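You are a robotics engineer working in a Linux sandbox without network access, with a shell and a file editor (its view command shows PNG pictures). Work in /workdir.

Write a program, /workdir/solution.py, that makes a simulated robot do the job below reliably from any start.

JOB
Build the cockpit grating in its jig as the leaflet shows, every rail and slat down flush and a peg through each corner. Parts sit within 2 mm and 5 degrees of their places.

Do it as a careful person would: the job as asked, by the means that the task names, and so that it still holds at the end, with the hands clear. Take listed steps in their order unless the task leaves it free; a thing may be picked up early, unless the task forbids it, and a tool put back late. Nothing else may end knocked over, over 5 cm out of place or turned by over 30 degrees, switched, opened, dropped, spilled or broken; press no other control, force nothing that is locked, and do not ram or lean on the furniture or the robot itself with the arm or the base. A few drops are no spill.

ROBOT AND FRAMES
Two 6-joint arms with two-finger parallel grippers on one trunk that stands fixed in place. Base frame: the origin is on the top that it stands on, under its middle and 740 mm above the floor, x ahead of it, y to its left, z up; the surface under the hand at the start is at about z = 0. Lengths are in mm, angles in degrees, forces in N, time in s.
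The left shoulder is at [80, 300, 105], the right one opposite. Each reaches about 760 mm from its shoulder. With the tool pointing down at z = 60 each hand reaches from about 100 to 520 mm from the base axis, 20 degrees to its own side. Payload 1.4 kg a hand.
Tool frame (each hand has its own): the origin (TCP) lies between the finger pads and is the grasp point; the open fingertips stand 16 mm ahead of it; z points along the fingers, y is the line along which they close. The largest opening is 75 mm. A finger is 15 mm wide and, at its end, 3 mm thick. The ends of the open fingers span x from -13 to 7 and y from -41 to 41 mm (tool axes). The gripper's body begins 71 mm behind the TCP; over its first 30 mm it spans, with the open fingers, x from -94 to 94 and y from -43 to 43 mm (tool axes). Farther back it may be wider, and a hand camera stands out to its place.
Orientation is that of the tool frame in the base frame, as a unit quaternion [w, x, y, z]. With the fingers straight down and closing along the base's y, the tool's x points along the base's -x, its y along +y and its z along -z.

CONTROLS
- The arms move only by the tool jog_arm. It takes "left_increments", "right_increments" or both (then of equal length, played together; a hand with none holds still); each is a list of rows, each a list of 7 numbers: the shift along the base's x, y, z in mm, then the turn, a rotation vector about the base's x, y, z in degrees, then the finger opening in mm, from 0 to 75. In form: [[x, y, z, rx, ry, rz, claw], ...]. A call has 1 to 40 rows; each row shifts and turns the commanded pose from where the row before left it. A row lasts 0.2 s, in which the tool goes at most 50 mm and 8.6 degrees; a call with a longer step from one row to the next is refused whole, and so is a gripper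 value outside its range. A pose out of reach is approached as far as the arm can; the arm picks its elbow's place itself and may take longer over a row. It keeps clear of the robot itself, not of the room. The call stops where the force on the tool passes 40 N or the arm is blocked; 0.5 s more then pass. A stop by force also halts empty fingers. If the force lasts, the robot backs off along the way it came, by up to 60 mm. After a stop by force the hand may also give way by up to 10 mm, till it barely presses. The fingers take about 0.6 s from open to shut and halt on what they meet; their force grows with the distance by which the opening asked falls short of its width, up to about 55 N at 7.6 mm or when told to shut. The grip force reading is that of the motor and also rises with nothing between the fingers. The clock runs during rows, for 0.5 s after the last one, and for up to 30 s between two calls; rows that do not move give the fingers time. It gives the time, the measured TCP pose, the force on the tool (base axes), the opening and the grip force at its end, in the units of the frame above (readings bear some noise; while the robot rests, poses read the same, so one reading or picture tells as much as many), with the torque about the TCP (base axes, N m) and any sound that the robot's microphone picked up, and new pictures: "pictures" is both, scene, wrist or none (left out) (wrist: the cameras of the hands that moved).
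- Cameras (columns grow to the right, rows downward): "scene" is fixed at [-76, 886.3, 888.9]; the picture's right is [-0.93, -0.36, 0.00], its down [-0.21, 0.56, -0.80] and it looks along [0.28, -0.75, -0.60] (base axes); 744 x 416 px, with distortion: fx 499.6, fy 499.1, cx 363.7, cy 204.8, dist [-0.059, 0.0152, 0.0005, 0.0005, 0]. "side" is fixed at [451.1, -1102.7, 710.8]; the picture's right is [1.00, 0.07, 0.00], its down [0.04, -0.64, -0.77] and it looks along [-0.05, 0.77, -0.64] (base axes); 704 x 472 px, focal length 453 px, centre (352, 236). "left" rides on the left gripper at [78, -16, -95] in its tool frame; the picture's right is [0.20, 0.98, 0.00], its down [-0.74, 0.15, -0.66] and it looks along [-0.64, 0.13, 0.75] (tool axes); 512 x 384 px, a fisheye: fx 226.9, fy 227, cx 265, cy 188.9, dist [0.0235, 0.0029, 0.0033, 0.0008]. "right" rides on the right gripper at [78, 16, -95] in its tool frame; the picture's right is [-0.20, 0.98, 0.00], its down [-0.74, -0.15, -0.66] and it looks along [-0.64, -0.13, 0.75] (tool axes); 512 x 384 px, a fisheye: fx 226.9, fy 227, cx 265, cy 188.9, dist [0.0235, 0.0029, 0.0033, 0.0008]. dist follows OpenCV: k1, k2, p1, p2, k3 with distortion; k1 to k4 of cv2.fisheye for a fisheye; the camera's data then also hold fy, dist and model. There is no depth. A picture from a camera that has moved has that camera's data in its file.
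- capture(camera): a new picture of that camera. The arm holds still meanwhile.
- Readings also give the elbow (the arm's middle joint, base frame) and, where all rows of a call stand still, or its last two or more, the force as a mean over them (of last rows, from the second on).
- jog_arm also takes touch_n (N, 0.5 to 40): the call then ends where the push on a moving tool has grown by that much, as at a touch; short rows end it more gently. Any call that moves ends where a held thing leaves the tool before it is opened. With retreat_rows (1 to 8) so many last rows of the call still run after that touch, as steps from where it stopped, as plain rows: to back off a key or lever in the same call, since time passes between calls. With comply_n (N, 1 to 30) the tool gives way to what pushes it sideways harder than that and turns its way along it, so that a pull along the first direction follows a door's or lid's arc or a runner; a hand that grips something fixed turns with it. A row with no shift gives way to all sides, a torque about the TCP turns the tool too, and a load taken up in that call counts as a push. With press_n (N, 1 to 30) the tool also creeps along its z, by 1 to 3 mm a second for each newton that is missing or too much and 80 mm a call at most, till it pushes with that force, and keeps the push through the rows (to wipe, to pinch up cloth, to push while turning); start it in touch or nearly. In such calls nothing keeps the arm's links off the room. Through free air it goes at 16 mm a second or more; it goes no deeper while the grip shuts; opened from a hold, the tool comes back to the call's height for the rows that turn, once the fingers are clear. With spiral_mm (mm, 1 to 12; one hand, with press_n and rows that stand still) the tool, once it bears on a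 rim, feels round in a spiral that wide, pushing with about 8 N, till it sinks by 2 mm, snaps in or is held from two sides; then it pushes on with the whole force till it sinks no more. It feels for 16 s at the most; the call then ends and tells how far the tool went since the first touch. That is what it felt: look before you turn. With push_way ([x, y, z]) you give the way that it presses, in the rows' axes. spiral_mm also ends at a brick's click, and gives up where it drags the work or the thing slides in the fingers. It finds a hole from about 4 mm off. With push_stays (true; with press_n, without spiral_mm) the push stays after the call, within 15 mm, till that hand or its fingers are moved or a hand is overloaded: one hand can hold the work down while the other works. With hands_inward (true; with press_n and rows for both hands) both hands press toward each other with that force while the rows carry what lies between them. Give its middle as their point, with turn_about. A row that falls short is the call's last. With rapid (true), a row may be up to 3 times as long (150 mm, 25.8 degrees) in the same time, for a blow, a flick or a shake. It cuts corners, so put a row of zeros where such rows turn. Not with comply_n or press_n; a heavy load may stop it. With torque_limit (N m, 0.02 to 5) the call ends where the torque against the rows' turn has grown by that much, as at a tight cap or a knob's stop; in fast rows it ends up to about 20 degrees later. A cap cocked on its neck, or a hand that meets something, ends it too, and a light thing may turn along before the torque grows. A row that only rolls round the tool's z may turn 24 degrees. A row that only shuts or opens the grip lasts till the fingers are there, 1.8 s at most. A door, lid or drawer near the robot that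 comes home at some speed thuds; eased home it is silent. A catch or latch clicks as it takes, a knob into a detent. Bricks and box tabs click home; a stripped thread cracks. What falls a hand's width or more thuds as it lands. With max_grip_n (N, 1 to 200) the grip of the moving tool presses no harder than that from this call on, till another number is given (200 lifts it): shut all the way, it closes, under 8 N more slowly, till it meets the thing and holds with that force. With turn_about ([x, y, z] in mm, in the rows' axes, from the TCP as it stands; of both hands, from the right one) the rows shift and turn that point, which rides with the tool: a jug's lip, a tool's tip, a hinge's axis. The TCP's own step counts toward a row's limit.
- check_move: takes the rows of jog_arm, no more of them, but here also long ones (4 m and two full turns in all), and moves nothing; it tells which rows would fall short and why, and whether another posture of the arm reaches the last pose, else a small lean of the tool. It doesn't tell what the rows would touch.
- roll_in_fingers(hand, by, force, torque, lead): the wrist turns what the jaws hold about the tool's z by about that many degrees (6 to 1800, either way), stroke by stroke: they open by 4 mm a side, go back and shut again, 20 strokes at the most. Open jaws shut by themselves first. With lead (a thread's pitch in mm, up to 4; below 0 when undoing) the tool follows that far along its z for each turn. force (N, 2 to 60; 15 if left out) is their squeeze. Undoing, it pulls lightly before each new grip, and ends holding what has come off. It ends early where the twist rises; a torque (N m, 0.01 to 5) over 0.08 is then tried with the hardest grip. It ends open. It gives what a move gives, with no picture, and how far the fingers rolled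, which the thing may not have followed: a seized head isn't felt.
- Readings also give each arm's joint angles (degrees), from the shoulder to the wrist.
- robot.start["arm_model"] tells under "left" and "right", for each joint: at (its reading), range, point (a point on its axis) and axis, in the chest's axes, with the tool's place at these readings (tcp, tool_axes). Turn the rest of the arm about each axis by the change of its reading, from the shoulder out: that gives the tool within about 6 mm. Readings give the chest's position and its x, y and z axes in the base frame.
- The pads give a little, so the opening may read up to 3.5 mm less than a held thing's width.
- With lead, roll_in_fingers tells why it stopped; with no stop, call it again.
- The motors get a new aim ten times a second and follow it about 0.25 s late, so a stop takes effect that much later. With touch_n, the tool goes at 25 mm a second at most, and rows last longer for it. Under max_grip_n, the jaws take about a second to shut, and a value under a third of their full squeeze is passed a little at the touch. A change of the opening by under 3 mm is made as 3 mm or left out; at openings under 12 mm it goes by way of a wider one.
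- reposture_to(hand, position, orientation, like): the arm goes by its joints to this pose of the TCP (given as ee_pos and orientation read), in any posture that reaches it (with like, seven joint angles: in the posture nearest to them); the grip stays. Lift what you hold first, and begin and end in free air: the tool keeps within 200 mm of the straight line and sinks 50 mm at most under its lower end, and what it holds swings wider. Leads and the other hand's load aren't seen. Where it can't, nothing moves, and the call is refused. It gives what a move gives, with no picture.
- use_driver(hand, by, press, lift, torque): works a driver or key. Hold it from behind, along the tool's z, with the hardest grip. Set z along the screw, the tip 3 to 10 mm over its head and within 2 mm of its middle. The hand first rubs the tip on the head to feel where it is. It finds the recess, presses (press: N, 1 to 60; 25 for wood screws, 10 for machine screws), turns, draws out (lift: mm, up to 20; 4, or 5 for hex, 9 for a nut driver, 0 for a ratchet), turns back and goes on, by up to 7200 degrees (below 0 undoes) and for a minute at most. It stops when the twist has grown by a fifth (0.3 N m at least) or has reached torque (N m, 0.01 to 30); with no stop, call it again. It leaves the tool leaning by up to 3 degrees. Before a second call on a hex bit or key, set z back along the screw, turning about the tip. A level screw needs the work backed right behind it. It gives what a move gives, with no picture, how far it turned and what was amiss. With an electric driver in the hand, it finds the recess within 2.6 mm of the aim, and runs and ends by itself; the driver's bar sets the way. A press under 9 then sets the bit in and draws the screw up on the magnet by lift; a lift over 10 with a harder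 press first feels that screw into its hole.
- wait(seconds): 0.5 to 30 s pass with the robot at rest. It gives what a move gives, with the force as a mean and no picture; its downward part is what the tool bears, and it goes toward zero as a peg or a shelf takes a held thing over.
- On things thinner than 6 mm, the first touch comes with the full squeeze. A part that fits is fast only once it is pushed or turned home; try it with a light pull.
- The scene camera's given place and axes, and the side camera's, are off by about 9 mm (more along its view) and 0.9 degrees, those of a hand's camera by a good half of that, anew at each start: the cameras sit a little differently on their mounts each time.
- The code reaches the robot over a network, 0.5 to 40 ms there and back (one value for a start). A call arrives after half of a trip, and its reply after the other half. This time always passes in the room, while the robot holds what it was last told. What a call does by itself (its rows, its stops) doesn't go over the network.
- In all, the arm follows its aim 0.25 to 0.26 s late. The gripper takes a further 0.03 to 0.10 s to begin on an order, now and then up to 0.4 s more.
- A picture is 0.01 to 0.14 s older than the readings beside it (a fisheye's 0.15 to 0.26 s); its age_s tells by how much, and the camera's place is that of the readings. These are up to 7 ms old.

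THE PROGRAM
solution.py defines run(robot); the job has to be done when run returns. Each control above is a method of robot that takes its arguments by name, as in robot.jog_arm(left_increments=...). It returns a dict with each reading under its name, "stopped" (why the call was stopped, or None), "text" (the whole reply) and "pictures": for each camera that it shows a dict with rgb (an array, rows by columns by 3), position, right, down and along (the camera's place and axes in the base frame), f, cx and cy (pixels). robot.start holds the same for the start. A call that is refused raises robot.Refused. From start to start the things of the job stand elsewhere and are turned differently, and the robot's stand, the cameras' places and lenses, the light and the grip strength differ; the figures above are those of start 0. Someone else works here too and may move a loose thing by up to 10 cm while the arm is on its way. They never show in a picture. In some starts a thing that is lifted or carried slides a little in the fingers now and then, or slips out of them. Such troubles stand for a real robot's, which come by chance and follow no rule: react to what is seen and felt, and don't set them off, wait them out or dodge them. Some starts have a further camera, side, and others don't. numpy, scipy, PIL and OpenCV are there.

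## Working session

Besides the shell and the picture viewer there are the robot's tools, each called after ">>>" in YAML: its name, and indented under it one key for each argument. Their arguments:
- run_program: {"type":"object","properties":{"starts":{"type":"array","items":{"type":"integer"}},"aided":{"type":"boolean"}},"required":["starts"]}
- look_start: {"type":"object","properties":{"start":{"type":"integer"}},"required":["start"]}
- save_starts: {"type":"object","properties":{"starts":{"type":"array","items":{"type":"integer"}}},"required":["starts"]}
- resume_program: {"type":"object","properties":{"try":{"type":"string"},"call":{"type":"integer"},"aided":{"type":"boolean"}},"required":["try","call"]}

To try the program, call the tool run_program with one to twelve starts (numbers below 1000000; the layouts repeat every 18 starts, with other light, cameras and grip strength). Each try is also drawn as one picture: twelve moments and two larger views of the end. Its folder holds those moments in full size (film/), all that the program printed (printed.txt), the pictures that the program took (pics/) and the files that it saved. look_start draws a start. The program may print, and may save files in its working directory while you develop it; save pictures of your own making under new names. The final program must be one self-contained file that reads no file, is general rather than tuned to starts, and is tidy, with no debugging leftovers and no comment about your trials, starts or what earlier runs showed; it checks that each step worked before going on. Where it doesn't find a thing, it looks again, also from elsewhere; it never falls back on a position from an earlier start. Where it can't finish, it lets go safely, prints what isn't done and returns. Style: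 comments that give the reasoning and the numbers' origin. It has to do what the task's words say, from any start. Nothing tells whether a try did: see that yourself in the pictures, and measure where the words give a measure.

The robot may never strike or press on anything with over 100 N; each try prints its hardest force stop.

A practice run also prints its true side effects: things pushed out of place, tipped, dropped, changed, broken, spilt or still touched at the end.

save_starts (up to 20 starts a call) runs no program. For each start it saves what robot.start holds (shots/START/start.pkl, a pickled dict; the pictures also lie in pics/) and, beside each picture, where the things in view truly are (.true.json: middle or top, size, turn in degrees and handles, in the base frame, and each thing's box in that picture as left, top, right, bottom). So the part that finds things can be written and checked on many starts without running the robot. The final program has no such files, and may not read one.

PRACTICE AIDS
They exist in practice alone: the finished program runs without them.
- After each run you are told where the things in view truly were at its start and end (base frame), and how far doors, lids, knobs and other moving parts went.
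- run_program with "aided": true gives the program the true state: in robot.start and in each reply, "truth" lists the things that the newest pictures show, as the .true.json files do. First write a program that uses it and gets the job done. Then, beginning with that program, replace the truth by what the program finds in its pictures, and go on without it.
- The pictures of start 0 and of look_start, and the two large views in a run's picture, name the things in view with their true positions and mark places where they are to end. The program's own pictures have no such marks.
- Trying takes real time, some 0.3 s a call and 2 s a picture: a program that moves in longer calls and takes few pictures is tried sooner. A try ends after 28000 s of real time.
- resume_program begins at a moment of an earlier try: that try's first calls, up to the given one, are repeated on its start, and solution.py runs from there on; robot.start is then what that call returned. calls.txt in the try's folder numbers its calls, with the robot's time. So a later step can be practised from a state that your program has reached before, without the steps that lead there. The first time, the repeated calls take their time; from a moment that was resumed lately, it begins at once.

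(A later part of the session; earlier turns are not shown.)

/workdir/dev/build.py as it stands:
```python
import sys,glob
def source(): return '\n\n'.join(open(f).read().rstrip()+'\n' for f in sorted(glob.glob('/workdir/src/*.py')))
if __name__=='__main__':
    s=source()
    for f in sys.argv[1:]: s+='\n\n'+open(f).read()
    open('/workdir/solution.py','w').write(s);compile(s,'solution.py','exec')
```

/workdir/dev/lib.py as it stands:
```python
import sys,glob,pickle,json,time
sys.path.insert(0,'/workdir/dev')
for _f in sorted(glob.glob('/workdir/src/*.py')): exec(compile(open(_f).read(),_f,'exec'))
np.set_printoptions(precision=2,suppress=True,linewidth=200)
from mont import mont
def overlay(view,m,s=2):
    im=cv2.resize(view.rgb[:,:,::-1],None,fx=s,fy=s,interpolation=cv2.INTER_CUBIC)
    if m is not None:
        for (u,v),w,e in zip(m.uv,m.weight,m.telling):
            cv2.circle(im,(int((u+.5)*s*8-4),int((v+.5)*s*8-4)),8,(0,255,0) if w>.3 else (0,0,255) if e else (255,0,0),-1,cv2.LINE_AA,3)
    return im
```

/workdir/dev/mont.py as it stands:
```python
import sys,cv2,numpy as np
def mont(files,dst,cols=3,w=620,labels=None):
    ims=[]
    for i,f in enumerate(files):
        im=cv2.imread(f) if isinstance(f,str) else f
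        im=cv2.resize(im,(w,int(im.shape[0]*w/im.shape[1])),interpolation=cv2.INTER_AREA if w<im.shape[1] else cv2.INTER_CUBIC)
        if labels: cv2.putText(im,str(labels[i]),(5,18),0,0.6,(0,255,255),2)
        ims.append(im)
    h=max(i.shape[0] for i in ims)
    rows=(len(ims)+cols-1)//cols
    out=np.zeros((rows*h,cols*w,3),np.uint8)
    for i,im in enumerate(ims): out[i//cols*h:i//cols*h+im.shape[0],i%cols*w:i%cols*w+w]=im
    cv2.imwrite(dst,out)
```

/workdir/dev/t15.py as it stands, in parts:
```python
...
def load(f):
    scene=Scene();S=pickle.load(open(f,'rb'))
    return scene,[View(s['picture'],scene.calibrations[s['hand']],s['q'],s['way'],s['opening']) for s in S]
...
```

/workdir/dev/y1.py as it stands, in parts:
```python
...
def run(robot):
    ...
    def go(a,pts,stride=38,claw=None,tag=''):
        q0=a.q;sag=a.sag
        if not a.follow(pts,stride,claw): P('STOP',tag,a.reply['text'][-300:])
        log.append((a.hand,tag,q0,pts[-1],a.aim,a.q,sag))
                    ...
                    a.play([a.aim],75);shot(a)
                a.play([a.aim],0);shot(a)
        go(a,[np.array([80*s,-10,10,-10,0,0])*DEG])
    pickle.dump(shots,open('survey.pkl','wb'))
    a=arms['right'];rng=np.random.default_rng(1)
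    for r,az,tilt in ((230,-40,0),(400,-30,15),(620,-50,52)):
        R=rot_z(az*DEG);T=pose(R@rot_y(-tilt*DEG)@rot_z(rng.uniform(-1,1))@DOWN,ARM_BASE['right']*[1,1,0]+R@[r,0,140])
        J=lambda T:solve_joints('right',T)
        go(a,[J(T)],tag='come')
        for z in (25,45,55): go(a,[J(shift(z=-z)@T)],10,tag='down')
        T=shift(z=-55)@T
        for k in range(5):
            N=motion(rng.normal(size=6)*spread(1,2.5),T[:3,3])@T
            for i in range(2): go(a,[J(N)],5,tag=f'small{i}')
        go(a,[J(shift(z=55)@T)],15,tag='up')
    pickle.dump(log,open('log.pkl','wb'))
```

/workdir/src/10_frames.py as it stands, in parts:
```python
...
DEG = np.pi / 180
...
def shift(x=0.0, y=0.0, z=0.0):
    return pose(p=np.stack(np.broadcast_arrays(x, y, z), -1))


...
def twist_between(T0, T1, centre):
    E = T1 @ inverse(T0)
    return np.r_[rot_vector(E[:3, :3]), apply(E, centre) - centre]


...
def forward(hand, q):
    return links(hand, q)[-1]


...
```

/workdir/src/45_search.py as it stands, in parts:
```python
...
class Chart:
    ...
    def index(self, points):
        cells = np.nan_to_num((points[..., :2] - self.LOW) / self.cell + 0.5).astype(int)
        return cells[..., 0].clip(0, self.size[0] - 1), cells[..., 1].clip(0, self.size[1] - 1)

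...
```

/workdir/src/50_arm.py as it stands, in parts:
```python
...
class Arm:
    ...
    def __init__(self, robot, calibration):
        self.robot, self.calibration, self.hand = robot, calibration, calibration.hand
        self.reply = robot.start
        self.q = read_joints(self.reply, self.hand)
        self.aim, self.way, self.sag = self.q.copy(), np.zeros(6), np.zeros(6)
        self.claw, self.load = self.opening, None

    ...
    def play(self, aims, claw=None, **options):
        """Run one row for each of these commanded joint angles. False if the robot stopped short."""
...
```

>>> run_program:
  starts: [0,1,2,3,4,5,6,7,8]

```text
start 0: the program ran to its end; ended at 146 s after 105 calls; force stops 0; side effects: none; picture: runs/022_start0/film.png
truly, at the start (base frame, mm): long rail middle [365.0, -28.0, 10.0], turned -177.0 degrees; long rail middle [399.0, 43.0, 10.0], turned -4.0 degrees; short rail middle [165.0, -489.0, 10.0], turned -41.0 degrees; short rail middle [312.0, -486.0, 10.0], turned -94.0 degrees; corner peg middle [218.0, -277.0, 17.0], turned -162.0 degrees; corner peg middle [394.0, -623.0, 17.0], turned 140.0 degrees; corner peg middle [243.0, -615.0, 17.0], turned 78.0 degrees; corner peg middle [552.0, -656.0, 17.0], turned -15.0 degrees; long bearer middle [495.0, 136.0, 10.0], turned 7.0 degrees; long bearer middle [483.0, 202.0, 10.0], turned 3.0 degrees; long bearer middle [319.0, 312.0, 10.0], turned -177.0 degrees; cross slat middle [753.0, -488.0, 10.0], turned 78.0 degrees; cross slat middle [440.0, -700.0, 10.0], turned 20.0 degrees; cross slat middle [450.0, -422.0, 10.0], turned -81.0 degrees; cross slat middle [529.0, -407.0, 10.0], turned 91.0 degrees; cross slat middle [386.0, -466.0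, 10.0], turned 81.0 degrees
truly, at the end (base frame, mm): long rail middle [365.0, -28.0, 10.0], turned -177.0 degrees; long rail middle [399.0, 43.0, 10.0], turned -4.0 degrees; short rail middle [165.0, -489.0, 10.0], turned -41.0 degrees; short rail middle [312.0, -486.0, 10.0], turned -94.0 degrees; corner peg middle [218.0, -277.0, 17.0], turned -162.0 degrees; corner peg middle [394.0, -623.0, 17.0], turned 140.0 degrees; corner peg middle [243.0, -615.0, 17.0], turned 78.0 degrees; corner peg middle [552.0, -656.0, 17.0], turned -15.0 degrees; long bearer middle [495.0, 136.0, 10.0], turned 7.0 degrees; long bearer middle [483.0, 202.0, 10.0], turned 3.0 degrees; long bearer middle [319.0, 312.0, 10.0], turned -177.0 degrees; cross slat middle [753.0, -488.0, 10.0], turned 78.0 degrees; cross slat middle [440.0, -700.0, 10.0], turned 20.0 degrees; cross slat middle [450.0, -422.0, 10.0], turned -81.0 degrees; cross slat middle [529.0, -407.0, 10.0], turned 91.0 degrees; cross slat middle [386.0, -466.0, 10.0], turned 81.0 degrees

start 1: the program ran to its end; ended at 142 s after 105 calls; force stops 0; side effects: none; picture: runs/022_start1/film.png
truly, at the start (base frame, mm): long rail middle [342.0, -27.0, 10.0], turned 180.0 degrees; long rail middle [321.0, 54.0, 10.0], turned 171.0 degrees; short rail middle [160.0, -504.0, 10.0], turned 162.0 degrees; short rail middle [204.0, -332.0, 10.0], turned 83.0 degrees; corner peg middle [550.0, -457.0, 17.0], turned -19.0 degrees; corner peg middle [514.0, -336.0, 17.0], turned 97.0 degrees; corner peg middle [440.0, -316.0, 17.0], turned 110.0 degrees; corner peg middle [568.0, -692.0, 17.0], turned -111.0 degrees; long bearer middle [479.0, 313.0, 10.0], turned -171.0 degrees; long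 bearer middle [337.0, 155.0, 10.0], turned 4.0 degrees; long bearer middle [361.0, 216.0, 10.0], turned 1.0 degrees; cross slat middle [363.0, -396.0, 11.0], turned -100.0 degrees; cross slat middle [442.0, -441.0, 10.0], turned -101.0 degrees; cross slat middle [250.0, -641.0, 10.0], turned -158.0 degrees; cross slat middle [504.0, -454.0, 10.0], turned -90.0 degrees; cross slat middle [611.0, -495.0, 10.0], turned 86.0 degrees
truly, at the end (base frame, mm): long rail middle [342.0, -27.0, 10.0], turned 180.0 degrees; long rail middle [321.0, 54.0, 10.0], turned 171.0 degrees; short rail middle [66.0, -514.0, 10.0], turned 162.0 degrees; short rail middle [204.0, -332.0, 10.0], turned 83.0 degrees; corner peg middle [550.0, -457.0, 17.0], turned -19.0 degrees; corner peg middle [514.0, -336.0, 17.0], turned 97.0 degrees; corner peg middle [440.0, -316.0, 17.0], turned 110.0 degrees; corner peg middle [568.0, -692.0, 17.0], turned -111.0 degrees; long bearer middle [479.0, 313.0, 10.0], turned -171.0 degrees; long bearer middle [337.0, 155.0, 10.0], turned 4.0 degrees; long bearer middle [361.0, 216.0, 10.0], turned 1.0 degrees; cross slat middle [363.0, -396.0, 11.0], turned -100.0 degrees; cross slat middle [442.0, -441.0, 10.0], turned -101.0 degrees; cross slat middle [250.0, -641.0, 10.0], turned -158.0 degrees; cross slat middle [504.0, -454.0, 10.0], turned -90.0 degrees; cross slat middle [611.0, -495.0, 10.0], turned 86.0 degrees

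start 2: the program crashed; ended at 0 s after 1 calls; force stops 0; side effects: none; picture: runs/022_start2/film.png
truly, at the start (base frame, mm): long rail middle [243.0, 5.0, 10.0], turned 177.0 degrees; long rail middle [337.0, 98.0, 10.0], turned -1.0 degrees; short rail middle [220.0, -372.0, 10.0], turned 87.0 degrees; short rail middle [124.0, -491.0, 10.0], turned -114.0 degrees; corner peg middle [570.0, -390.0, 17.0], turned 109.0 degrees; corner peg middle [483.0, -545.0, 23.0], turned 165.0 degrees; corner peg middle [420.0, -667.0, 17.0], turned 91.0 degrees; long bearer middle [430.0, 174.0, 10.0], turned 1.0 degrees; long bearer middle [304.0, 235.0, 10.0], turned 11.0 degrees; long bearer middle [250.0, 342.0, 10.0], turned 159.0 degrees; cross slat middle [277.0, -412.0, 10.0], turned -85.0 degrees; cross slat middle [346.0, -355.0, 10.0], turned -101.0 degrees; cross slat middle [415.0, -364.0, 10.0], turned -98.0 degrees; cross slat middle [477.0, -383.0, 10.0], turned -81.0 degrees; cross slat middle [693.0, -439.0, 10.0], turned 105.0 degrees
truly, at the end (base frame, mm): long rail middle [243.0, 5.0, 10.0], turned 177.0 degrees; long rail middle [337.0, 98.0, 10.0], turned -1.0 degrees; short rail middle [220.0, -372.0, 10.0], turned 87.0 degrees; short rail middle [124.0, -491.0, 10.0], turned -114.0 degrees; corner peg middle [570.0, -390.0, 17.0], turned 109.0 degrees; corner peg middle [483.0, -545.0, 23.0], turned 165.0 degrees; corner peg middle [420.0, -667.0, 17.0], turned 91.0 degrees; long bearer middle [430.0, 174.0, 10.0], turned 1.0 degrees; long bearer middle [304.0, 235.0, 10.0], turned 11.0 degrees; long bearer middle [250.0, 342.0, 10.0], turned 159.0 degrees; cross slat middle [277.0, -412.0, 10.0], turned -85.0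 degrees; cross slat middle [346.0, -355.0, 10.0], turned -101.0 degrees; cross slat middle [415.0, -364.0, 10.0], turned -98.0 degrees; cross slat middle [477.0, -383.0, 10.0], turned -81.0 degrees; cross slat middle [693.0, -439.0, 10.0], turned 105.0 degrees
Traceback (most recent call last):
  File "solution.py", line 1256, in run
    go(a,[up,np.array([80*s,-10,10,-10,0,0])*DEG])
    ~~^^^^^^^^^^^^^^^^^^^^^^^^^^^^^^^^^^^^^^^^^^^^
  File "solution.py", line 1252, in go
    if not a.follow(pts,stride,claw): P('STOP',tag,a.reply['text'][-300:])
           ~~~~~~~~^^^^^^^^^^^^^^^^^
  File "solution.py", line 1225, in follow
    if not self.play(aims, claw):
           ~~~~~~~~~^^^^^^^^^^^^
  File "solution.py", line 1186, in play
    self.reply = self.robot.jog_arm(**{self.hand + "_increments": rows}, **options)
                 ~~~~~~~~~~~~~~~~~~^^^^^^^^^^^^^^^^^^^^^^^^^^^^^^^^^^^^^^^^^^^^^^^^
Refused: 75.1 is not a number from 0 to 75

start 3: the program ran to its end; ended at 146 s after 105 calls; force stops 0; side effects: none; picture: runs/022_start3/film.png
truly, at the start (base frame, mm): long rail middle [330.0, -24.0, 10.0], turned 175.0 degrees; long rail middle [385.0, 45.0, 10.0], turned 2.0 degrees; short rail middle [196.0, -323.0, 10.0], turned -92.0 degrees; short rail middle [302.0, -489.0, 10.0], turned 88.0 degrees; corner peg middle [414.0, -548.0, 17.0], turned 173.0 degrees; corner peg middle [107.0, -414.0, 17.0], turned -3.0 degrees; corner peg middle [590.0, -540.0, 17.0], turned -178.0 degrees; corner peg middle [240.0, -532.0, 17.0], turned 162.0 degrees; long bearer middle [369.0, 111.0, 10.0], turned 2.0 degrees; long bearer middle [471.0, 155.0, 10.0], turned -1.0 degrees; long bearer middle [337.0, 244.0, 10.0], turned 11.0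 degrees; cross slat middle [368.0, -438.0, 10.0], turned -98.0 degrees; cross slat middle [418.0, -425.0, 10.0], turned -87.0 degrees; cross slat middle [467.0, -433.0, 10.0], turned -92.0 degrees; cross slat middle [692.0, -439.0, 10.0], turned -6.0 degrees; cross slat middle [708.0, -593.0, 10.0], turned -60.0 degrees
truly, at the end (base frame, mm): long rail middle [330.0, -24.0, 10.0], turned 175.0 degrees; long rail middle [385.0, 45.0, 10.0], turned 2.0 degrees; short rail middle [196.0, -323.0, 10.0], turned -92.0 degrees; short rail middle [302.0, -489.0, 10.0], turned 88.0 degrees; corner peg middle [414.0, -548.0, 17.0], turned 173.0 degrees; corner peg middle [107.0, -414.0, 17.0], turned -3.0 degrees; corner peg middle [590.0, -540.0, 17.0], turned -178.0 degrees; corner peg middle [240.0, -532.0, 17.0], turned 162.0 degrees; long bearer middle [369.0, 111.0, 10.0], turned 2.0 degrees; long bearer middle [471.0, 155.0, 10.0], turned -1.0 degrees; long bearer middle [337.0, 244.0, 10.0], turned 11.0 degrees; cross slat middle [368.0, -438.0, 10.0], turned -98.0 degrees; cross slat middle [418.0, -425.0, 10.0], turned -87.0 degrees; cross slat middle [467.0, -433.0, 10.0], turned -92.0 degrees; cross slat middle [692.0, -439.0, 10.0], turned -6.0 degrees; cross slat middle [708.0, -593.0, 10.0], turned -60.0 degrees

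start 4: the program crashed; ended at 0 s after 1 calls; force stops 0; side effects: none; picture: runs/022_start4/film.png
truly, at the start (base frame, mm): long rail middle [253.0, -33.0, 10.0], turned 10.0 degrees; long rail middle [406.0, 44.0, 10.0], turned 1.0 degrees; short rail middle [282.0, -467.0, 10.0], turned -88.0 degrees; short rail middle [161.0, -522.0, 10.0], turned -120.0 degrees; corner peg middle [561.0, -656.0, 17.0], turned 150.0 degrees; corner peg middle [510.0, -319.0, 17.0], turned -160.0 degrees; corner peg middle [353.0, -587.0, 17.0], turned 117.0 degrees; corner peg middle [680.0, -433.0, 17.0], turned -111.0 degrees; long bearer middle [330.0, 239.0, 10.0], turned -158.0 degrees; long bearer middle [395.0, 153.0, 10.0], turned 0.0 degrees; long bearer middle [537.0, 94.0, 10.0], turned -180.0 degrees; cross slat middle [335.0, -469.0, 10.0], turned -89.0 degrees; cross slat middle [457.0, -419.0, 10.0], turned -99.0 degrees; cross slat middle [305.0, -703.0, 10.0], turned 72.0 degrees; cross slat middle [513.0, -451.0, 10.0], turned -88.0 degrees; cross slat middle [569.0, -463.0, 10.0], turned 96.0 degrees
truly, at the end (base frame, mm): long rail middle [253.0, -33.0, 10.0], turned 10.0 degrees; long rail middle [406.0, 44.0, 10.0], turned 1.0 degrees; short rail middle [282.0, -467.0, 10.0], turned -88.0 degrees; short rail middle [161.0, -522.0, 10.0], turned -120.0 degrees; corner peg middle [561.0, -656.0, 17.0], turned 150.0 degrees; corner peg middle [510.0, -319.0, 17.0], turned -160.0 degrees; corner peg middle [353.0, -587.0, 17.0], turned 117.0 degrees; corner peg middle [680.0, -433.0, 17.0], turned -111.0 degrees; long bearer middle [330.0, 239.0, 10.0], turned -158.0 degrees; long bearer middle [395.0, 153.0, 10.0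], turned 0.0 degrees; long bearer middle [537.0, 94.0, 10.0], turned -180.0 degrees; cross slat middle [335.0, -469.0, 10.0], turned -89.0 degrees; cross slat middle [457.0, -419.0, 10.0], turned -99.0 degrees; cross slat middle [305.0, -703.0, 10.0], turned 72.0 degrees; cross slat middle [513.0, -451.0, 10.0], turned -88.0 degrees; cross slat middle [569.0, -463.0, 10.0], turned 96.0 degrees
Traceback (most recent call last):
  File "solution.py", line 1256, in run
    go(a,[up,np.array([80*s,-10,10,-10,0,0])*DEG])
    ~~^^^^^^^^^^^^^^^^^^^^^^^^^^^^^^^^^^^^^^^^^^^^
  File "solution.py", line 1252, in go
    if not a.follow(pts,stride,claw): P('STOP',tag,a.reply['text'][-300:])
           ~~~~~~~~^^^^^^^^^^^^^^^^^
  File "solution.py", line 1225, in follow
    if not self.play(aims, claw):
           ~~~~~~~~~^^^^^^^^^^^^
  File "solution.py", line 1186, in play
    self.reply = self.robot.jog_arm(**{self.hand + "_increments": rows}, **options)
                 ~~~~~~~~~~~~~~~~~~^^^^^^^^^^^^^^^^^^^^^^^^^^^^^^^^^^^^^^^^^^^^^^^^
Refused: 75.2 is not a number from 0 to 75

start 5: the program ran to its end; ended at 143 s after 105 calls; force stops 0; side effects: none; picture: runs/022_start5/film.png
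truly, at the start (base frame, mm): long rail middle [303.0, -33.0, 10.0], turned 173.0 degrees; long rail middle [374.0, 42.0, 10.0], turned -3.0 degrees; short rail middle [182.0, -509.0, 10.0], turned 144.0 degrees; short rail middle [309.0, -452.0, 10.0], turned 90.0 degrees; corner peg middle [156.0, -367.0, 17.0], turned -108.0 degrees; corner peg middle [341.0, -592.0, 17.0], turned -94.0 degrees; corner peg middle [576.0, -549.0, 17.0], turned 51.0 degrees; corner peg middle [597.0, -515.0, 17.0], turned -4.0 degrees; long bearer middle [336.0, 114.0, 10.0], turned 0.0 degrees; long bearer middle [436.0, 298.0, 10.0], turned -174.0 degrees; long bearer middle [379.0, 212.0, 10.0], turned 166.0 degrees; cross slat middle [377.0, -455.0, 10.0], turned -90.0 degrees; cross slat middle [417.0, -422.0, 10.0], turned -88.0 degrees; cross slat middle [535.0, -425.0, 10.0], turned -95.0 degrees; cross slat middle [707.0, -576.0, 10.0], turned 110.0 degrees; cross slat middle [467.0, -447.0, 10.0], turned 88.0 degrees
truly, at the end (base frame, mm): long rail middle [303.0, -33.0, 10.0], turned 173.0 degrees; long rail middle [374.0, 42.0, 10.0], turned -3.0 degrees; short rail middle [182.0, -509.0, 10.0], turned 144.0 degrees; short rail middle [309.0, -452.0, 10.0], turned 90.0 degrees; corner peg middle [156.0, -367.0, 17.0], turned -108.0 degrees; corner peg middle [341.0, -592.0, 17.0], turned -94.0 degrees; corner peg middle [576.0, -549.0, 17.0], turned 51.0 degrees; corner peg middle [597.0, -515.0, 17.0], turned -4.0 degrees; long bearer middle [336.0, 114.0, 10.0], turned 0.0 degrees; long bearer middle [436.0, 298.0, 10.0], turned -174.0 degrees; long bearer middle [379.0, 212.0, 10.0], turned 166.0 degrees; cross slat middle [377.0, -455.0, 10.0], turned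 -90.0 degrees; cross slat middle [417.0, -422.0, 10.0], turned -88.0 degrees; cross slat middle [535.0, -425.0, 10.0], turned -95.0 degrees; cross slat middle [707.0, -576.0, 10.0], turned 110.0 degrees; cross slat middle [467.0, -447.0, 10.0], turned 88.0 degrees

start 6: the program ran to its end; ended at 141 s after 105 calls; force stops 0; side effects: none; picture: runs/022_start6/film.png
truly, at the start (base frame, mm): long rail middle [424.0, -153.0, 10.0], turned -180.0 degrees; long rail middle [297.0, -41.0, 10.0], turned -8.0 degrees; short rail middle [99.0, -448.0, 10.0], turned -177.0 degrees; short rail middle [281.0, -531.0, 10.0], turned 71.0 degrees; corner peg middle [633.0, -537.0, 17.0], turned -172.0 degrees; corner peg middle [443.0, -453.0, 17.0], turned -159.0 degrees; corner peg middle [71.0, -507.0, 17.0], turned 132.0 degrees; corner peg middle [373.0, -773.0, 17.0], turned -40.0 degrees; long bearer middle [368.0, 51.0, 10.0], turned -176.0 degrees; long bearer middle [438.0, 230.0, 10.0], turned -163.0 degrees; long bearer middle [394.0, 109.0, 10.0], turned 6.0 degrees; cross slat middle [387.0, -562.0, 10.0], turned -92.0 degrees; cross slat middle [490.0, -822.0, 10.0], turned -162.0 degrees; cross slat middle [488.0, -496.0, 11.0], turned 92.0 degrees; cross slat middle [693.0, -687.0, 10.0], turned 93.0 degrees; cross slat middle [548.0, -510.0, 10.0], turned -93.0 degrees
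truly, at the end (base frame, mm): long rail middle [424.0, -153.0, 10.0], turned -180.0 degrees; long rail middle [297.0, -41.0, 10.0], turned -8.0 degrees; short rail middle [99.0, -448.0, 10.0], turned -177.0 degrees; short rail middle [281.0, -531.0, 10.0], turned 71.0 degrees; corner peg middle [633.0, -537.0, 17.0], turned -172.0 degrees; corner peg middle [443.0, -453.0, 17.0], turned -159.0 degrees; corner peg middle [71.0, -507.0, 17.0], turned 132.0 degrees; corner peg middle [373.0, -773.0, 17.0], turned -40.0 degrees; long bearer middle [368.0, 51.0, 10.0], turned -176.0 degrees; long bearer middle [438.0, 230.0, 10.0], turned -163.0 degrees; long bearer middle [394.0, 109.0, 10.0], turned 6.0 degrees; cross slat middle [387.0, -562.0, 10.0], turned -92.0 degrees; cross slat middle [490.0, -822.0, 10.0], turned -162.0 degrees; cross slat middle [488.0, -496.0, 11.0], turned 92.0 degrees; cross slat middle [693.0, -687.0, 10.0], turned 93.0 degrees; cross slat middle [548.0, -510.0, 10.0], turned -93.0 degrees

start 7: the program ran to its end; ended at 146 s after 105 calls; force stops 0; side effects: none; picture: runs/022_start7/film.png
truly, at the start (base frame, mm): long rail middle [352.0, -32.0, 10.0], turned -174.0 degrees; long rail middle [392.0, 50.0, 10.0], turned 1.0 degrees; short rail middle [190.0, -424.0, 10.0], turned -89.0 degrees; short rail middle [311.0, -460.0, 10.0], turned -96.0 degrees; corner peg middle [119.0, -407.0, 17.0], turned -29.0 degrees; corner peg middle [746.0, -411.0, 17.0], turned 30.0 degrees; corner peg middle [608.0, -607.0, 17.0], turned -40.0 degrees; corner peg middle [571.0, -373.0, 17.0], turned 115.0 degrees; long bearer middle [401.0, 104.0, 10.0], turned 1.0 degrees; long bearer middle [395.0, 153.0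, 10.0], turned 0.0 degrees; long bearer middle [591.0, 258.0, 10.0], turned 109.0 degrees; cross slat middle [386.0, -429.0, 10.0], turned -88.0 degrees; cross slat middle [439.0, -560.0, 10.0], turned -4.0 degrees; cross slat middle [442.0, -434.0, 10.0], turned 89.0 degrees; cross slat middle [501.0, -438.0, 10.0], turned -80.0 degrees; cross slat middle [381.0, -648.0, 10.0], turned -26.0 degrees
truly, at the end (base frame, mm): long rail middle [352.0, -32.0, 10.0], turned -174.0 degrees; long rail middle [392.0, 50.0, 10.0], turned 1.0 degrees; short rail middle [190.0, -424.0, 10.0], turned -89.0 degrees; short rail middle [311.0, -460.0, 10.0], turned -96.0 degrees; corner peg middle [119.0, -407.0, 17.0], turned -29.0 degrees; corner peg middle [746.0, -411.0, 17.0], turned 30.0 degrees; corner peg middle [608.0, -607.0, 17.0], turned -40.0 degrees; corner peg middle [571.0, -373.0, 17.0], turned 115.0 degrees; long bearer middle [401.0, 104.0, 10.0], turned 1.0 degrees; long bearer middle [395.0, 153.0, 10.0], turned 0.0 degrees; long bearer middle [591.0, 258.0, 10.0], turned 109.0 degrees; cross slat middle [386.0, -429.0, 10.0], turned -88.0 degrees; cross slat middle [439.0, -560.0, 10.0], turned -4.0 degrees; cross slat middle [442.0, -434.0, 10.0], turned 89.0 degrees; cross slat middle [501.0, -438.0, 10.0], turned -80.0 degrees; cross slat middle [381.0, -648.0, 10.0], turned -26.0 degrees

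start 8: the program ran to its end; ended at 143 s after 105 calls; force stops 0; side effects: none; picture: runs/022_start8/film.png
truly, at the start (base frame, mm): long rail middle [219.0, -50.0, 10.0], turned -178.0 degrees; long rail middle [279.0, 11.0, 10.0], turned 2.0 degrees; short rail middle [0.0, -477.0, 10.0], turned 112.0 degrees; short rail middle [186.0, -425.0, 10.0], turned 80.0 degrees; corner peg middle [427.0, -539.0, 17.0], turned 114.0 degrees; corner peg middle [582.0, -606.0, 17.0], turned -115.0 degrees; corner peg middle [154.0, -593.0, 17.0], turned 99.0 degrees; corner peg middle [142.0, -560.0, 17.0], turned 177.0 degrees; long bearer middle [322.0, 64.0, 10.0], turned 2.0 degrees; long bearer middle [238.0, 113.0, 10.0], turned 2.0 degrees; long bearer middle [278.0, 295.0, 10.0], turned -167.0 degrees; cross slat middle [249.0, -411.0, 10.0], turned -92.0 degrees; cross slat middle [311.0, -465.0, 10.0], turned -79.0 degrees; cross slat middle [403.0, -702.0, 10.0], turned 34.0 degrees; cross slat middle [370.0, -429.0, 10.0], turned 95.0 degrees; cross slat middle [517.0, -523.0, 10.0], turned -87.0 degrees
truly, at the end (base frame, mm): long rail middle [219.0, -50.0, 10.0], turned -178.0 degrees; long rail middle [279.0, 11.0, 10.0], turned 2.0 degrees; short rail middle [0.0, -477.0, 10.0], turned 112.0 degrees; short rail middle [186.0, -425.0, 10.0], turned 80.0 degrees; corner peg middle [427.0, -539.0, 17.0], turned 114.0 degrees; corner peg middle [582.0, -606.0, 17.0], turned -115.0 degrees; corner peg middle [154.0, -593.0, 17.0], turned 99.0 degrees; corner peg middle [142.0, -560.0, 17.0], turned 177.0 degrees; long bearer middle [322.0, 64.0, 10.0], turned 2.0 degrees; long bearer middle [238.0, 113.0, 10.0], turned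 2.0 degrees; long bearer middle [278.0, 295.0, 10.0], turned -167.0 degrees; cross slat middle [249.0, -411.0, 10.0], turned -92.0 degrees; cross slat middle [311.0, -465.0, 10.0], turned -79.0 degrees; cross slat middle [403.0, -702.0, 10.0], turned 34.0 degrees; cross slat middle [370.0, -429.0, 10.0], turned 95.0 degrees; cross slat middle [517.0, -523.0, 10.0], turned -87.0 degrees
```

```bash
cd /workdir; sed -i 's/self.claw, self.load = self.opening, None/self.claw, self.load = min(self.opening, 75.0), None/' src/50_arm.py; cat runs/022_start*/out.txt; cat > /tmp/f.py <<'E'
exec(open('/workdir/dev/lib.py').read())
R=sys.argv[1]
L={f:pickle.load(open(f,'rb')) for f in sorted(glob.glob(f'/workdir/runs/{R}_start*/log.pkl'))}
for f,log in L.items():
    errs={}
    for h,tag,q0,g,aim,q,sag in log:
        d=twist_between(forward(h,g),forward(h,q),forward(h,g)[:3,3])
        errs.setdefault(tag,[]).append(np.linalg.norm(d[3:]))
    print(f[14:26],{k:'%.1f/%.1f'%(np.mean(v),np.max(v)) for k,v in errs.items()})
log=list(L.values())[0]
for h,tag,q0,g,aim,q,sag in log[-45:]:
    print('%-7s'%tag,'want',(g-q0)/DEG,'err',(q-g)/DEG,'lag',(aim-q)/DEG)
E
python /tmp/f.py 022
```

```text
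022_start0/l {'': '3.4/5.3', 'survey': '7.8/14.9', 'come': '5.7/7.3', 'down': '2.9/6.9', 'small0': '4.0/6.6', 'small1': '3.7/8.3', 'up': '5.4/6.8'}
022_start1/l {'': '2.3/2.7', 'survey': '2.6/4.6', 'come': '3.9/4.7', 'down': '2.6/3.7', 'small0': '3.3/10.8', 'small1': '4.1/10.8', 'up': '7.3/15.2'}
022_start3/l {'': '1.8/2.4', 'survey': '3.2/5.2', 'come': '4.7/7.2', 'down': '3.3/5.2', 'small0': '3.6/8.0', 'small1': '4.6/9.2', 'up': '9.5/12.2'}
022_start5/l {'': '1.4/1.9', 'survey': '3.5/5.5', 'come': '6.8/9.8', 'down': '4.7/10.8', 'small0': '3.0/6.3', 'small1': '3.3/5.8', 'up': '3.5/7.3'}
022_start6/l {'': '2.9/7.3', 'survey': '7.4/19.9', 'come': '4.0/4.8', 'down': '5.0/6.1', 'small0': '2.5/5.7', 'small1': '3.1/8.7', 'up': '5.9/8.0'}
022_start7/l {'': '1.9/3.4', 'survey': '3.1/6.4', 'come': '5.0/8.8', 'down': '3.8/5.0', 'small0': '3.2/5.7', 'small1': '4.6/9.2', 'up': '4.0/4.4'}
022_start8/l {'': '2.4/3.9', 'survey': '3.7/5.7', 'come': '6.4/7.7', 'down': '4.1/8.4', 'small0': '4.0/6.2', 'small1': '4.9/10.7', 'up': '7.2/7.7'}
come    want [40.34 10.94 -0.13 -1.4   0.45  1.32] err [ 0.01  1.   -0.38  0.14  0.49 -0.04] lag [ 0.26  0.41 -0.4  -0.27  0.2   0.23]
down    want [-0.01 -0.97  6.04 -5.82 -0.49  0.04] err [ 0.12 -0.75  0.66  0.06 -0.59  0.25] lag [ 0.15 -0.64  0.33 -0.33 -0.01 -0.02]
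down    want [-0.12  1.16  3.49 -4.62  0.59 -0.25] err [-0.24  0.34  0.42 -0.26  0.5  -0.74] lag [-0.22  0.82 -0.09 -0.07  0.29 -0.15]
down    want [ 0.24 -0.    1.53 -2.03 -0.5   0.74] err [ 0.02  0.47 -0.45  0.32 -0.1   0.49] lag [ 0.36  0.36  0.37 -0.39 -0.41  0.26]
small0  want [-0.    0.53 -0.12  0.03  0.53 -1.81] err [ 0.18 -0.2  -0.55 -0.05  0.19  0.06] lag [ 0.19  0.55 -0.45 -0.38  0.2  -0.7 ]
small1  want [-0.18  0.2   0.55  0.05 -0.19 -0.06] err [-0.31  0.13  0.51  0.87 -0.53 -0.4 ] lag [-0.1   0.42  0.44 -0.06 -0.07 -0.29]
small0  want [ 0.44 -0.63  0.09 -1.1   0.31  1.86] err [ 0.13 -0.93  0.08 -0.96  0.6   0.8 ] lag [ 0.36 -0.46  0.34 -0.3   0.13 -0.18]
small1  want [-0.13  0.93 -0.08  0.96 -0.6  -0.8 ] err [-0.16  0.79 -0.48  0.46 -0.33 -0.77] lag [-0.05  0.55 -0.56  0.45 -0.34 -0.31]
small0  want [-0.11 -1.55  1.08 -1.42  0.3   1.35] err [-0.02 -0.76  0.68 -0.39  0.3   0.64] lag [ 0.   -0.49  0.16 -0.37  0.17 -0.04]
small1  want [ 0.02  0.76 -0.68  0.39 -0.3  -0.64] err [ 0.22  0.67 -0.63  0.69 -0.58 -0.51] lag [-0.24  0.64 -0.61  0.14 -0.05 -0.43]
small0  want [ 0.81 -0.09  1.21 -1.53  0.19 -1.4 ] err [ 0.26 -0.65  0.38 -0.57  0.4  -0.02] lag [ 0.1  -0.48  0.41 -0.49  0.34 -0.41]
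small1  want [-0.26  0.65 -0.38  0.57 -0.4   0.02] err [-0.15  0.91 -0.57  0.52 -0.29 -0.06] lag [-0.36  0.41 -0.41  0.2  -0.17 -0.37]
small0  want [ 0.15 -2.65 -0.63  1.27 -0.87 -0.08] err [ 0.25 -1.04 -0.11  0.05 -0.05 -0.03] lag [-0.01 -0.36 -0.3   0.14 -0.12 -0.36]
small1  want [-0.25  1.04  0.11 -0.05  0.05  0.03] err [-0.55  1.09  0.7  -0.72  0.46 -0.11] lag [-0.06  0.35  0.38 -0.32  0.22 -0.27]
up      want [ -0.37  -0.45 -12.45  13.16   0.9    1.44] err [-0.02 -1.22 -0.47  0.59 -0.2   0.64] lag [-0.01 -0.19 -0.56  0.29  0.41 -0.01]
come    want [ 11.35  25.37 -29.8   -9.47  -0.21  10.88] err [ 0.68  0.51  0.32 -0.91 -0.49 -0.76] lag [-0.09  1.1  -0.87  0.    0.12  0.75]
down    want [-0.68 -1.13  6.28 -5.07  0.49  0.76] err [-0.36  0.31 -0.27  0.69  0.3   0.36] lag [-0.34 -1.01  0.8  -0.68  0.62  0.39]
down    want [ 0.36 -0.35  4.87 -5.25 -0.3  -0.36] err [ 0.11 -0.45  0.7  -0.48 -0.21 -0.18] lag [ 0.15 -0.56  0.1  -0.21  0.03 -0.33]
down    want [-0.11  0.57  1.4  -1.75  0.21  0.18] err [-0.18  0.27  0.02  0.04  0.29  0.35] lag [-0.24  0.97  0.08 -0.24  0.53  0.22]
small0  want [ 0.69  1.84 -2.17  1.62 -1.52  0.11] err [ 0.05 -0.12 -0.15  0.23  0.03 -0.14] lag [ 0.32  1.09 -1.17  0.72 -0.3   0.33]
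small1  want [-0.05  0.12  0.15 -0.23 -0.03  0.14] err [-0.06  0.59 -0.11 -0.23 -0.09  0.39] lag [-0.23  0.48  0.3  -0.24 -0.17 -0.09]
small0  want [-0.63 -2.75  2.86 -1.79  1.14 -1.89] err [ 0.02 -0.94  0.17  0.01  0.35 -0.62] lag [-0.3  -0.39  0.14 -0.26  0.28 -0.38]
small1  want [-0.02  0.94 -0.17 -0.01 -0.35  0.62] err [-0.12  0.4  -0.46 -0.27 -0.62  0.37] lag [-0.17  1.01 -0.77  0.03  0.09  0.16]
small0  want [ 0.45 -0.76 -0.05  1.    0.64  0.59] err [ 0.27 -0.36 -0.07  0.7   0.39  0.04] lag [ 0.16 -0.43 -0.69  0.53  0.5   0.12]
small1  want [-0.27  0.36  0.07 -0.7  -0.39 -0.04] err [-0.48  0.58  0.8  -0.71 -0.12  0.36] lag [ 0.04  0.79 -0.1   0.04 -0.17 -0.2 ]
small0  want [ 0.22 -1.18  1.19 -1.28  1.15  0.36] err [ 0.36 -0.21 -0.41  0.53  0.46 -0.19] lag [ 0.28 -0.79  0.3  -0.49  0.17 -0.01]
small1  want [-0.36  0.21  0.41 -0.53 -0.46  0.19] err [-0.26 -0.07  0.13 -0.22 -0.39  0.11] lag [-0.06  1.07  0.17 -0.27 -0.24 -0.13]
small0  want [-0.02  1.36 -2.82  2.61  0.09 -1.78] err [ 0.03  0.46 -0.96  0.92  0.34 -0.44] lag [-0.07  0.61 -0.27  0.01  0.2  -0.59]
small1  want [-0.03 -0.46  0.96 -0.92 -0.34  0.44] err [ 0.02 -0.22  0.22 -0.31 -0.36  0.01] lag [-0.06 -0.97  0.91 -0.88 -0.24  0.3 ]
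up      want [  0.37   0.49 -12.91  12.32  -0.2    1.03] err [ 0.49  0.35  0.04 -0.11 -0.28 -0.08] lag [ 0.01  0.45 -0.53  0.43  0.05  0.38]
come    want [-19.95  19.43 -16.95 -39.74  -0.96  11.34] err [-0.54 -0.47  0.41 -0.97  0.25  0.26] lag [-0.05  0.92 -0.94  0.2  -0.17  0.12]
down    want [ 0.54  0.08  5.96 -5.01 -0.25 -0.26] err [ 0.32  0.22  0.27  0.42 -0.06 -0.33] lag [ 0.23  0.68  0.19 -0.23 -0.08 -0.43]
down    want [-0.32  0.02  3.86 -4.8   0.06  0.33] err [-0.19  0.28 -0.12  0.26  0.56  0.3 ] lag [-0.18  0.38  0.31 -0.48  0.15  0.17]
down    want [ 0.19 -0.01  1.94 -2.34 -0.56 -0.3 ] err [ 0.2   0.04  0.36 -0.19 -0.56 -0.13] lag [ 0.21  0.35 -0.05 -0.29 -0.09 -0.6 ]
small0  want [ 0.32 -0.59  2.09 -2.39 -0.76  0.24] err [-0.11 -0.4  -0.34  0.04  0.29  0.2 ] lag [ 0.33 -1.02  0.29 -0.33 -0.38  0.1 ]
small1  want [ 0.11  0.4   0.34 -0.04 -0.29 -0.2 ] err [ 0.08 -0.3   0.85 -0.74 -0.13 -0.28] lag [ 0.21  1.08 -0.56  0.41 -0.24 -0.52]
small0  want [-0.38  0.91 -4.12  5.09  0.59  0.42] err [-0.04  0.1  -0.76  0.41  0.22  0.05] lag [-0.34  0.98 -1.2   1.2   0.34  0.33]
small1  want [ 0.04 -0.1   0.76 -0.41 -0.22 -0.05] err [ 0.11  0.06  0.58 -0.16 -0.49 -0.07] lag [ 0.15 -0.86 -0.37  0.16  0.02 -0.5 ]
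small0  want [-0.36  0.52 -1.66  0.16  0.74 -1.75] err [-0.34  0.09 -1.11  1.09  0.76 -0.1 ] lag [-0.11  0.85 -0.66  0.25  0.06 -0.47]
small1  want [ 0.34 -0.09  1.11 -1.09 -0.76  0.1 ] err [ 0.01 -0.08  0.32 -0.81 -0.35  0.36] lag [ 0.48 -0.84  0.42 -0.14 -0.39  0.05]
small0  want [ 0.23 -1.02  3.27 -3.06  0.66 -0.7 ] err [ 0.17  0.28 -0.12  0.65  0.13 -0.55] lag [ 0.31 -1.13  0.54 -0.79  0.27 -0.29]
small1  want [-0.17 -0.28  0.12 -0.65 -0.13  0.55] err [-0.23 -0.28  0.68 -0.67 -0.19  0.52] lag [-0.06 -0.85 -0.17 -0.12 -0.31  0.08]
small0  want [ 0.24  1.21 -3.27  3.51  0.48  1.81] err [ 0.14  0.03 -0.8   0.52  0.36 -0.14] lag [ 0.4   0.93 -0.77  0.56  0.13  0.22]
small1  want [-0.14 -0.03  0.8  -0.52 -0.36  0.14] err [-0.1   0.45  0.33 -0.46 -0.55  0.24] lag [-0.07  0.5   0.3  -0.17 -0.12 -0.05]
up      want [ -0.12  -1.03 -11.73  12.16   0.55  -0.66] err [ 0.12 -0.17 -0.6   0.32  0.38 -0.69] lag [-0.18 -1.13 -0.5   0.7   0.3  -0.26]cat: 'runs/022_start*/out.txt': No such file or directory
```

```bash
cd /workdir; python - <<'E'
s=open('dev/y1.py').read()
s=s[:s.index("        go(a,[J(T)],tag='come')")]+'''        go(a,[J(T)],tag='come');q=J(shift(z=-30)@T);go(a,[q],10,tag='down')
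        sense=np.array([1,-1,1,-1,1,1.])
        for step,rows,n in ((.2,1,18),(-.2,1,18),(1,2,4),(-1,2,4),(2.5,4,2),(-2.5,4,2)):
            for i in range(n):
                q0=a.q;a.play(list(np.linspace(a.aim,a.aim+step*DEG*sense*[.5,1,1,1,1,1],rows+1)[1:]));log.append((a.hand,(r,step),q0,q0,a.aim,a.q,sense))
        go(a,[J(T)],15,tag='up')
    pickle.dump(log,open('log.pkl','wb'))
'''
open('dev/y1.py','w').write(s)
E
python dev/build.py dev/y1.py; python dev/mock.py 2; cat dev/mockrun/out.txt
```

```text
mock done: calls 213 pics 22 sim s 210 real 3cat: dev/mockrun/out.txt: No such file or directory
```

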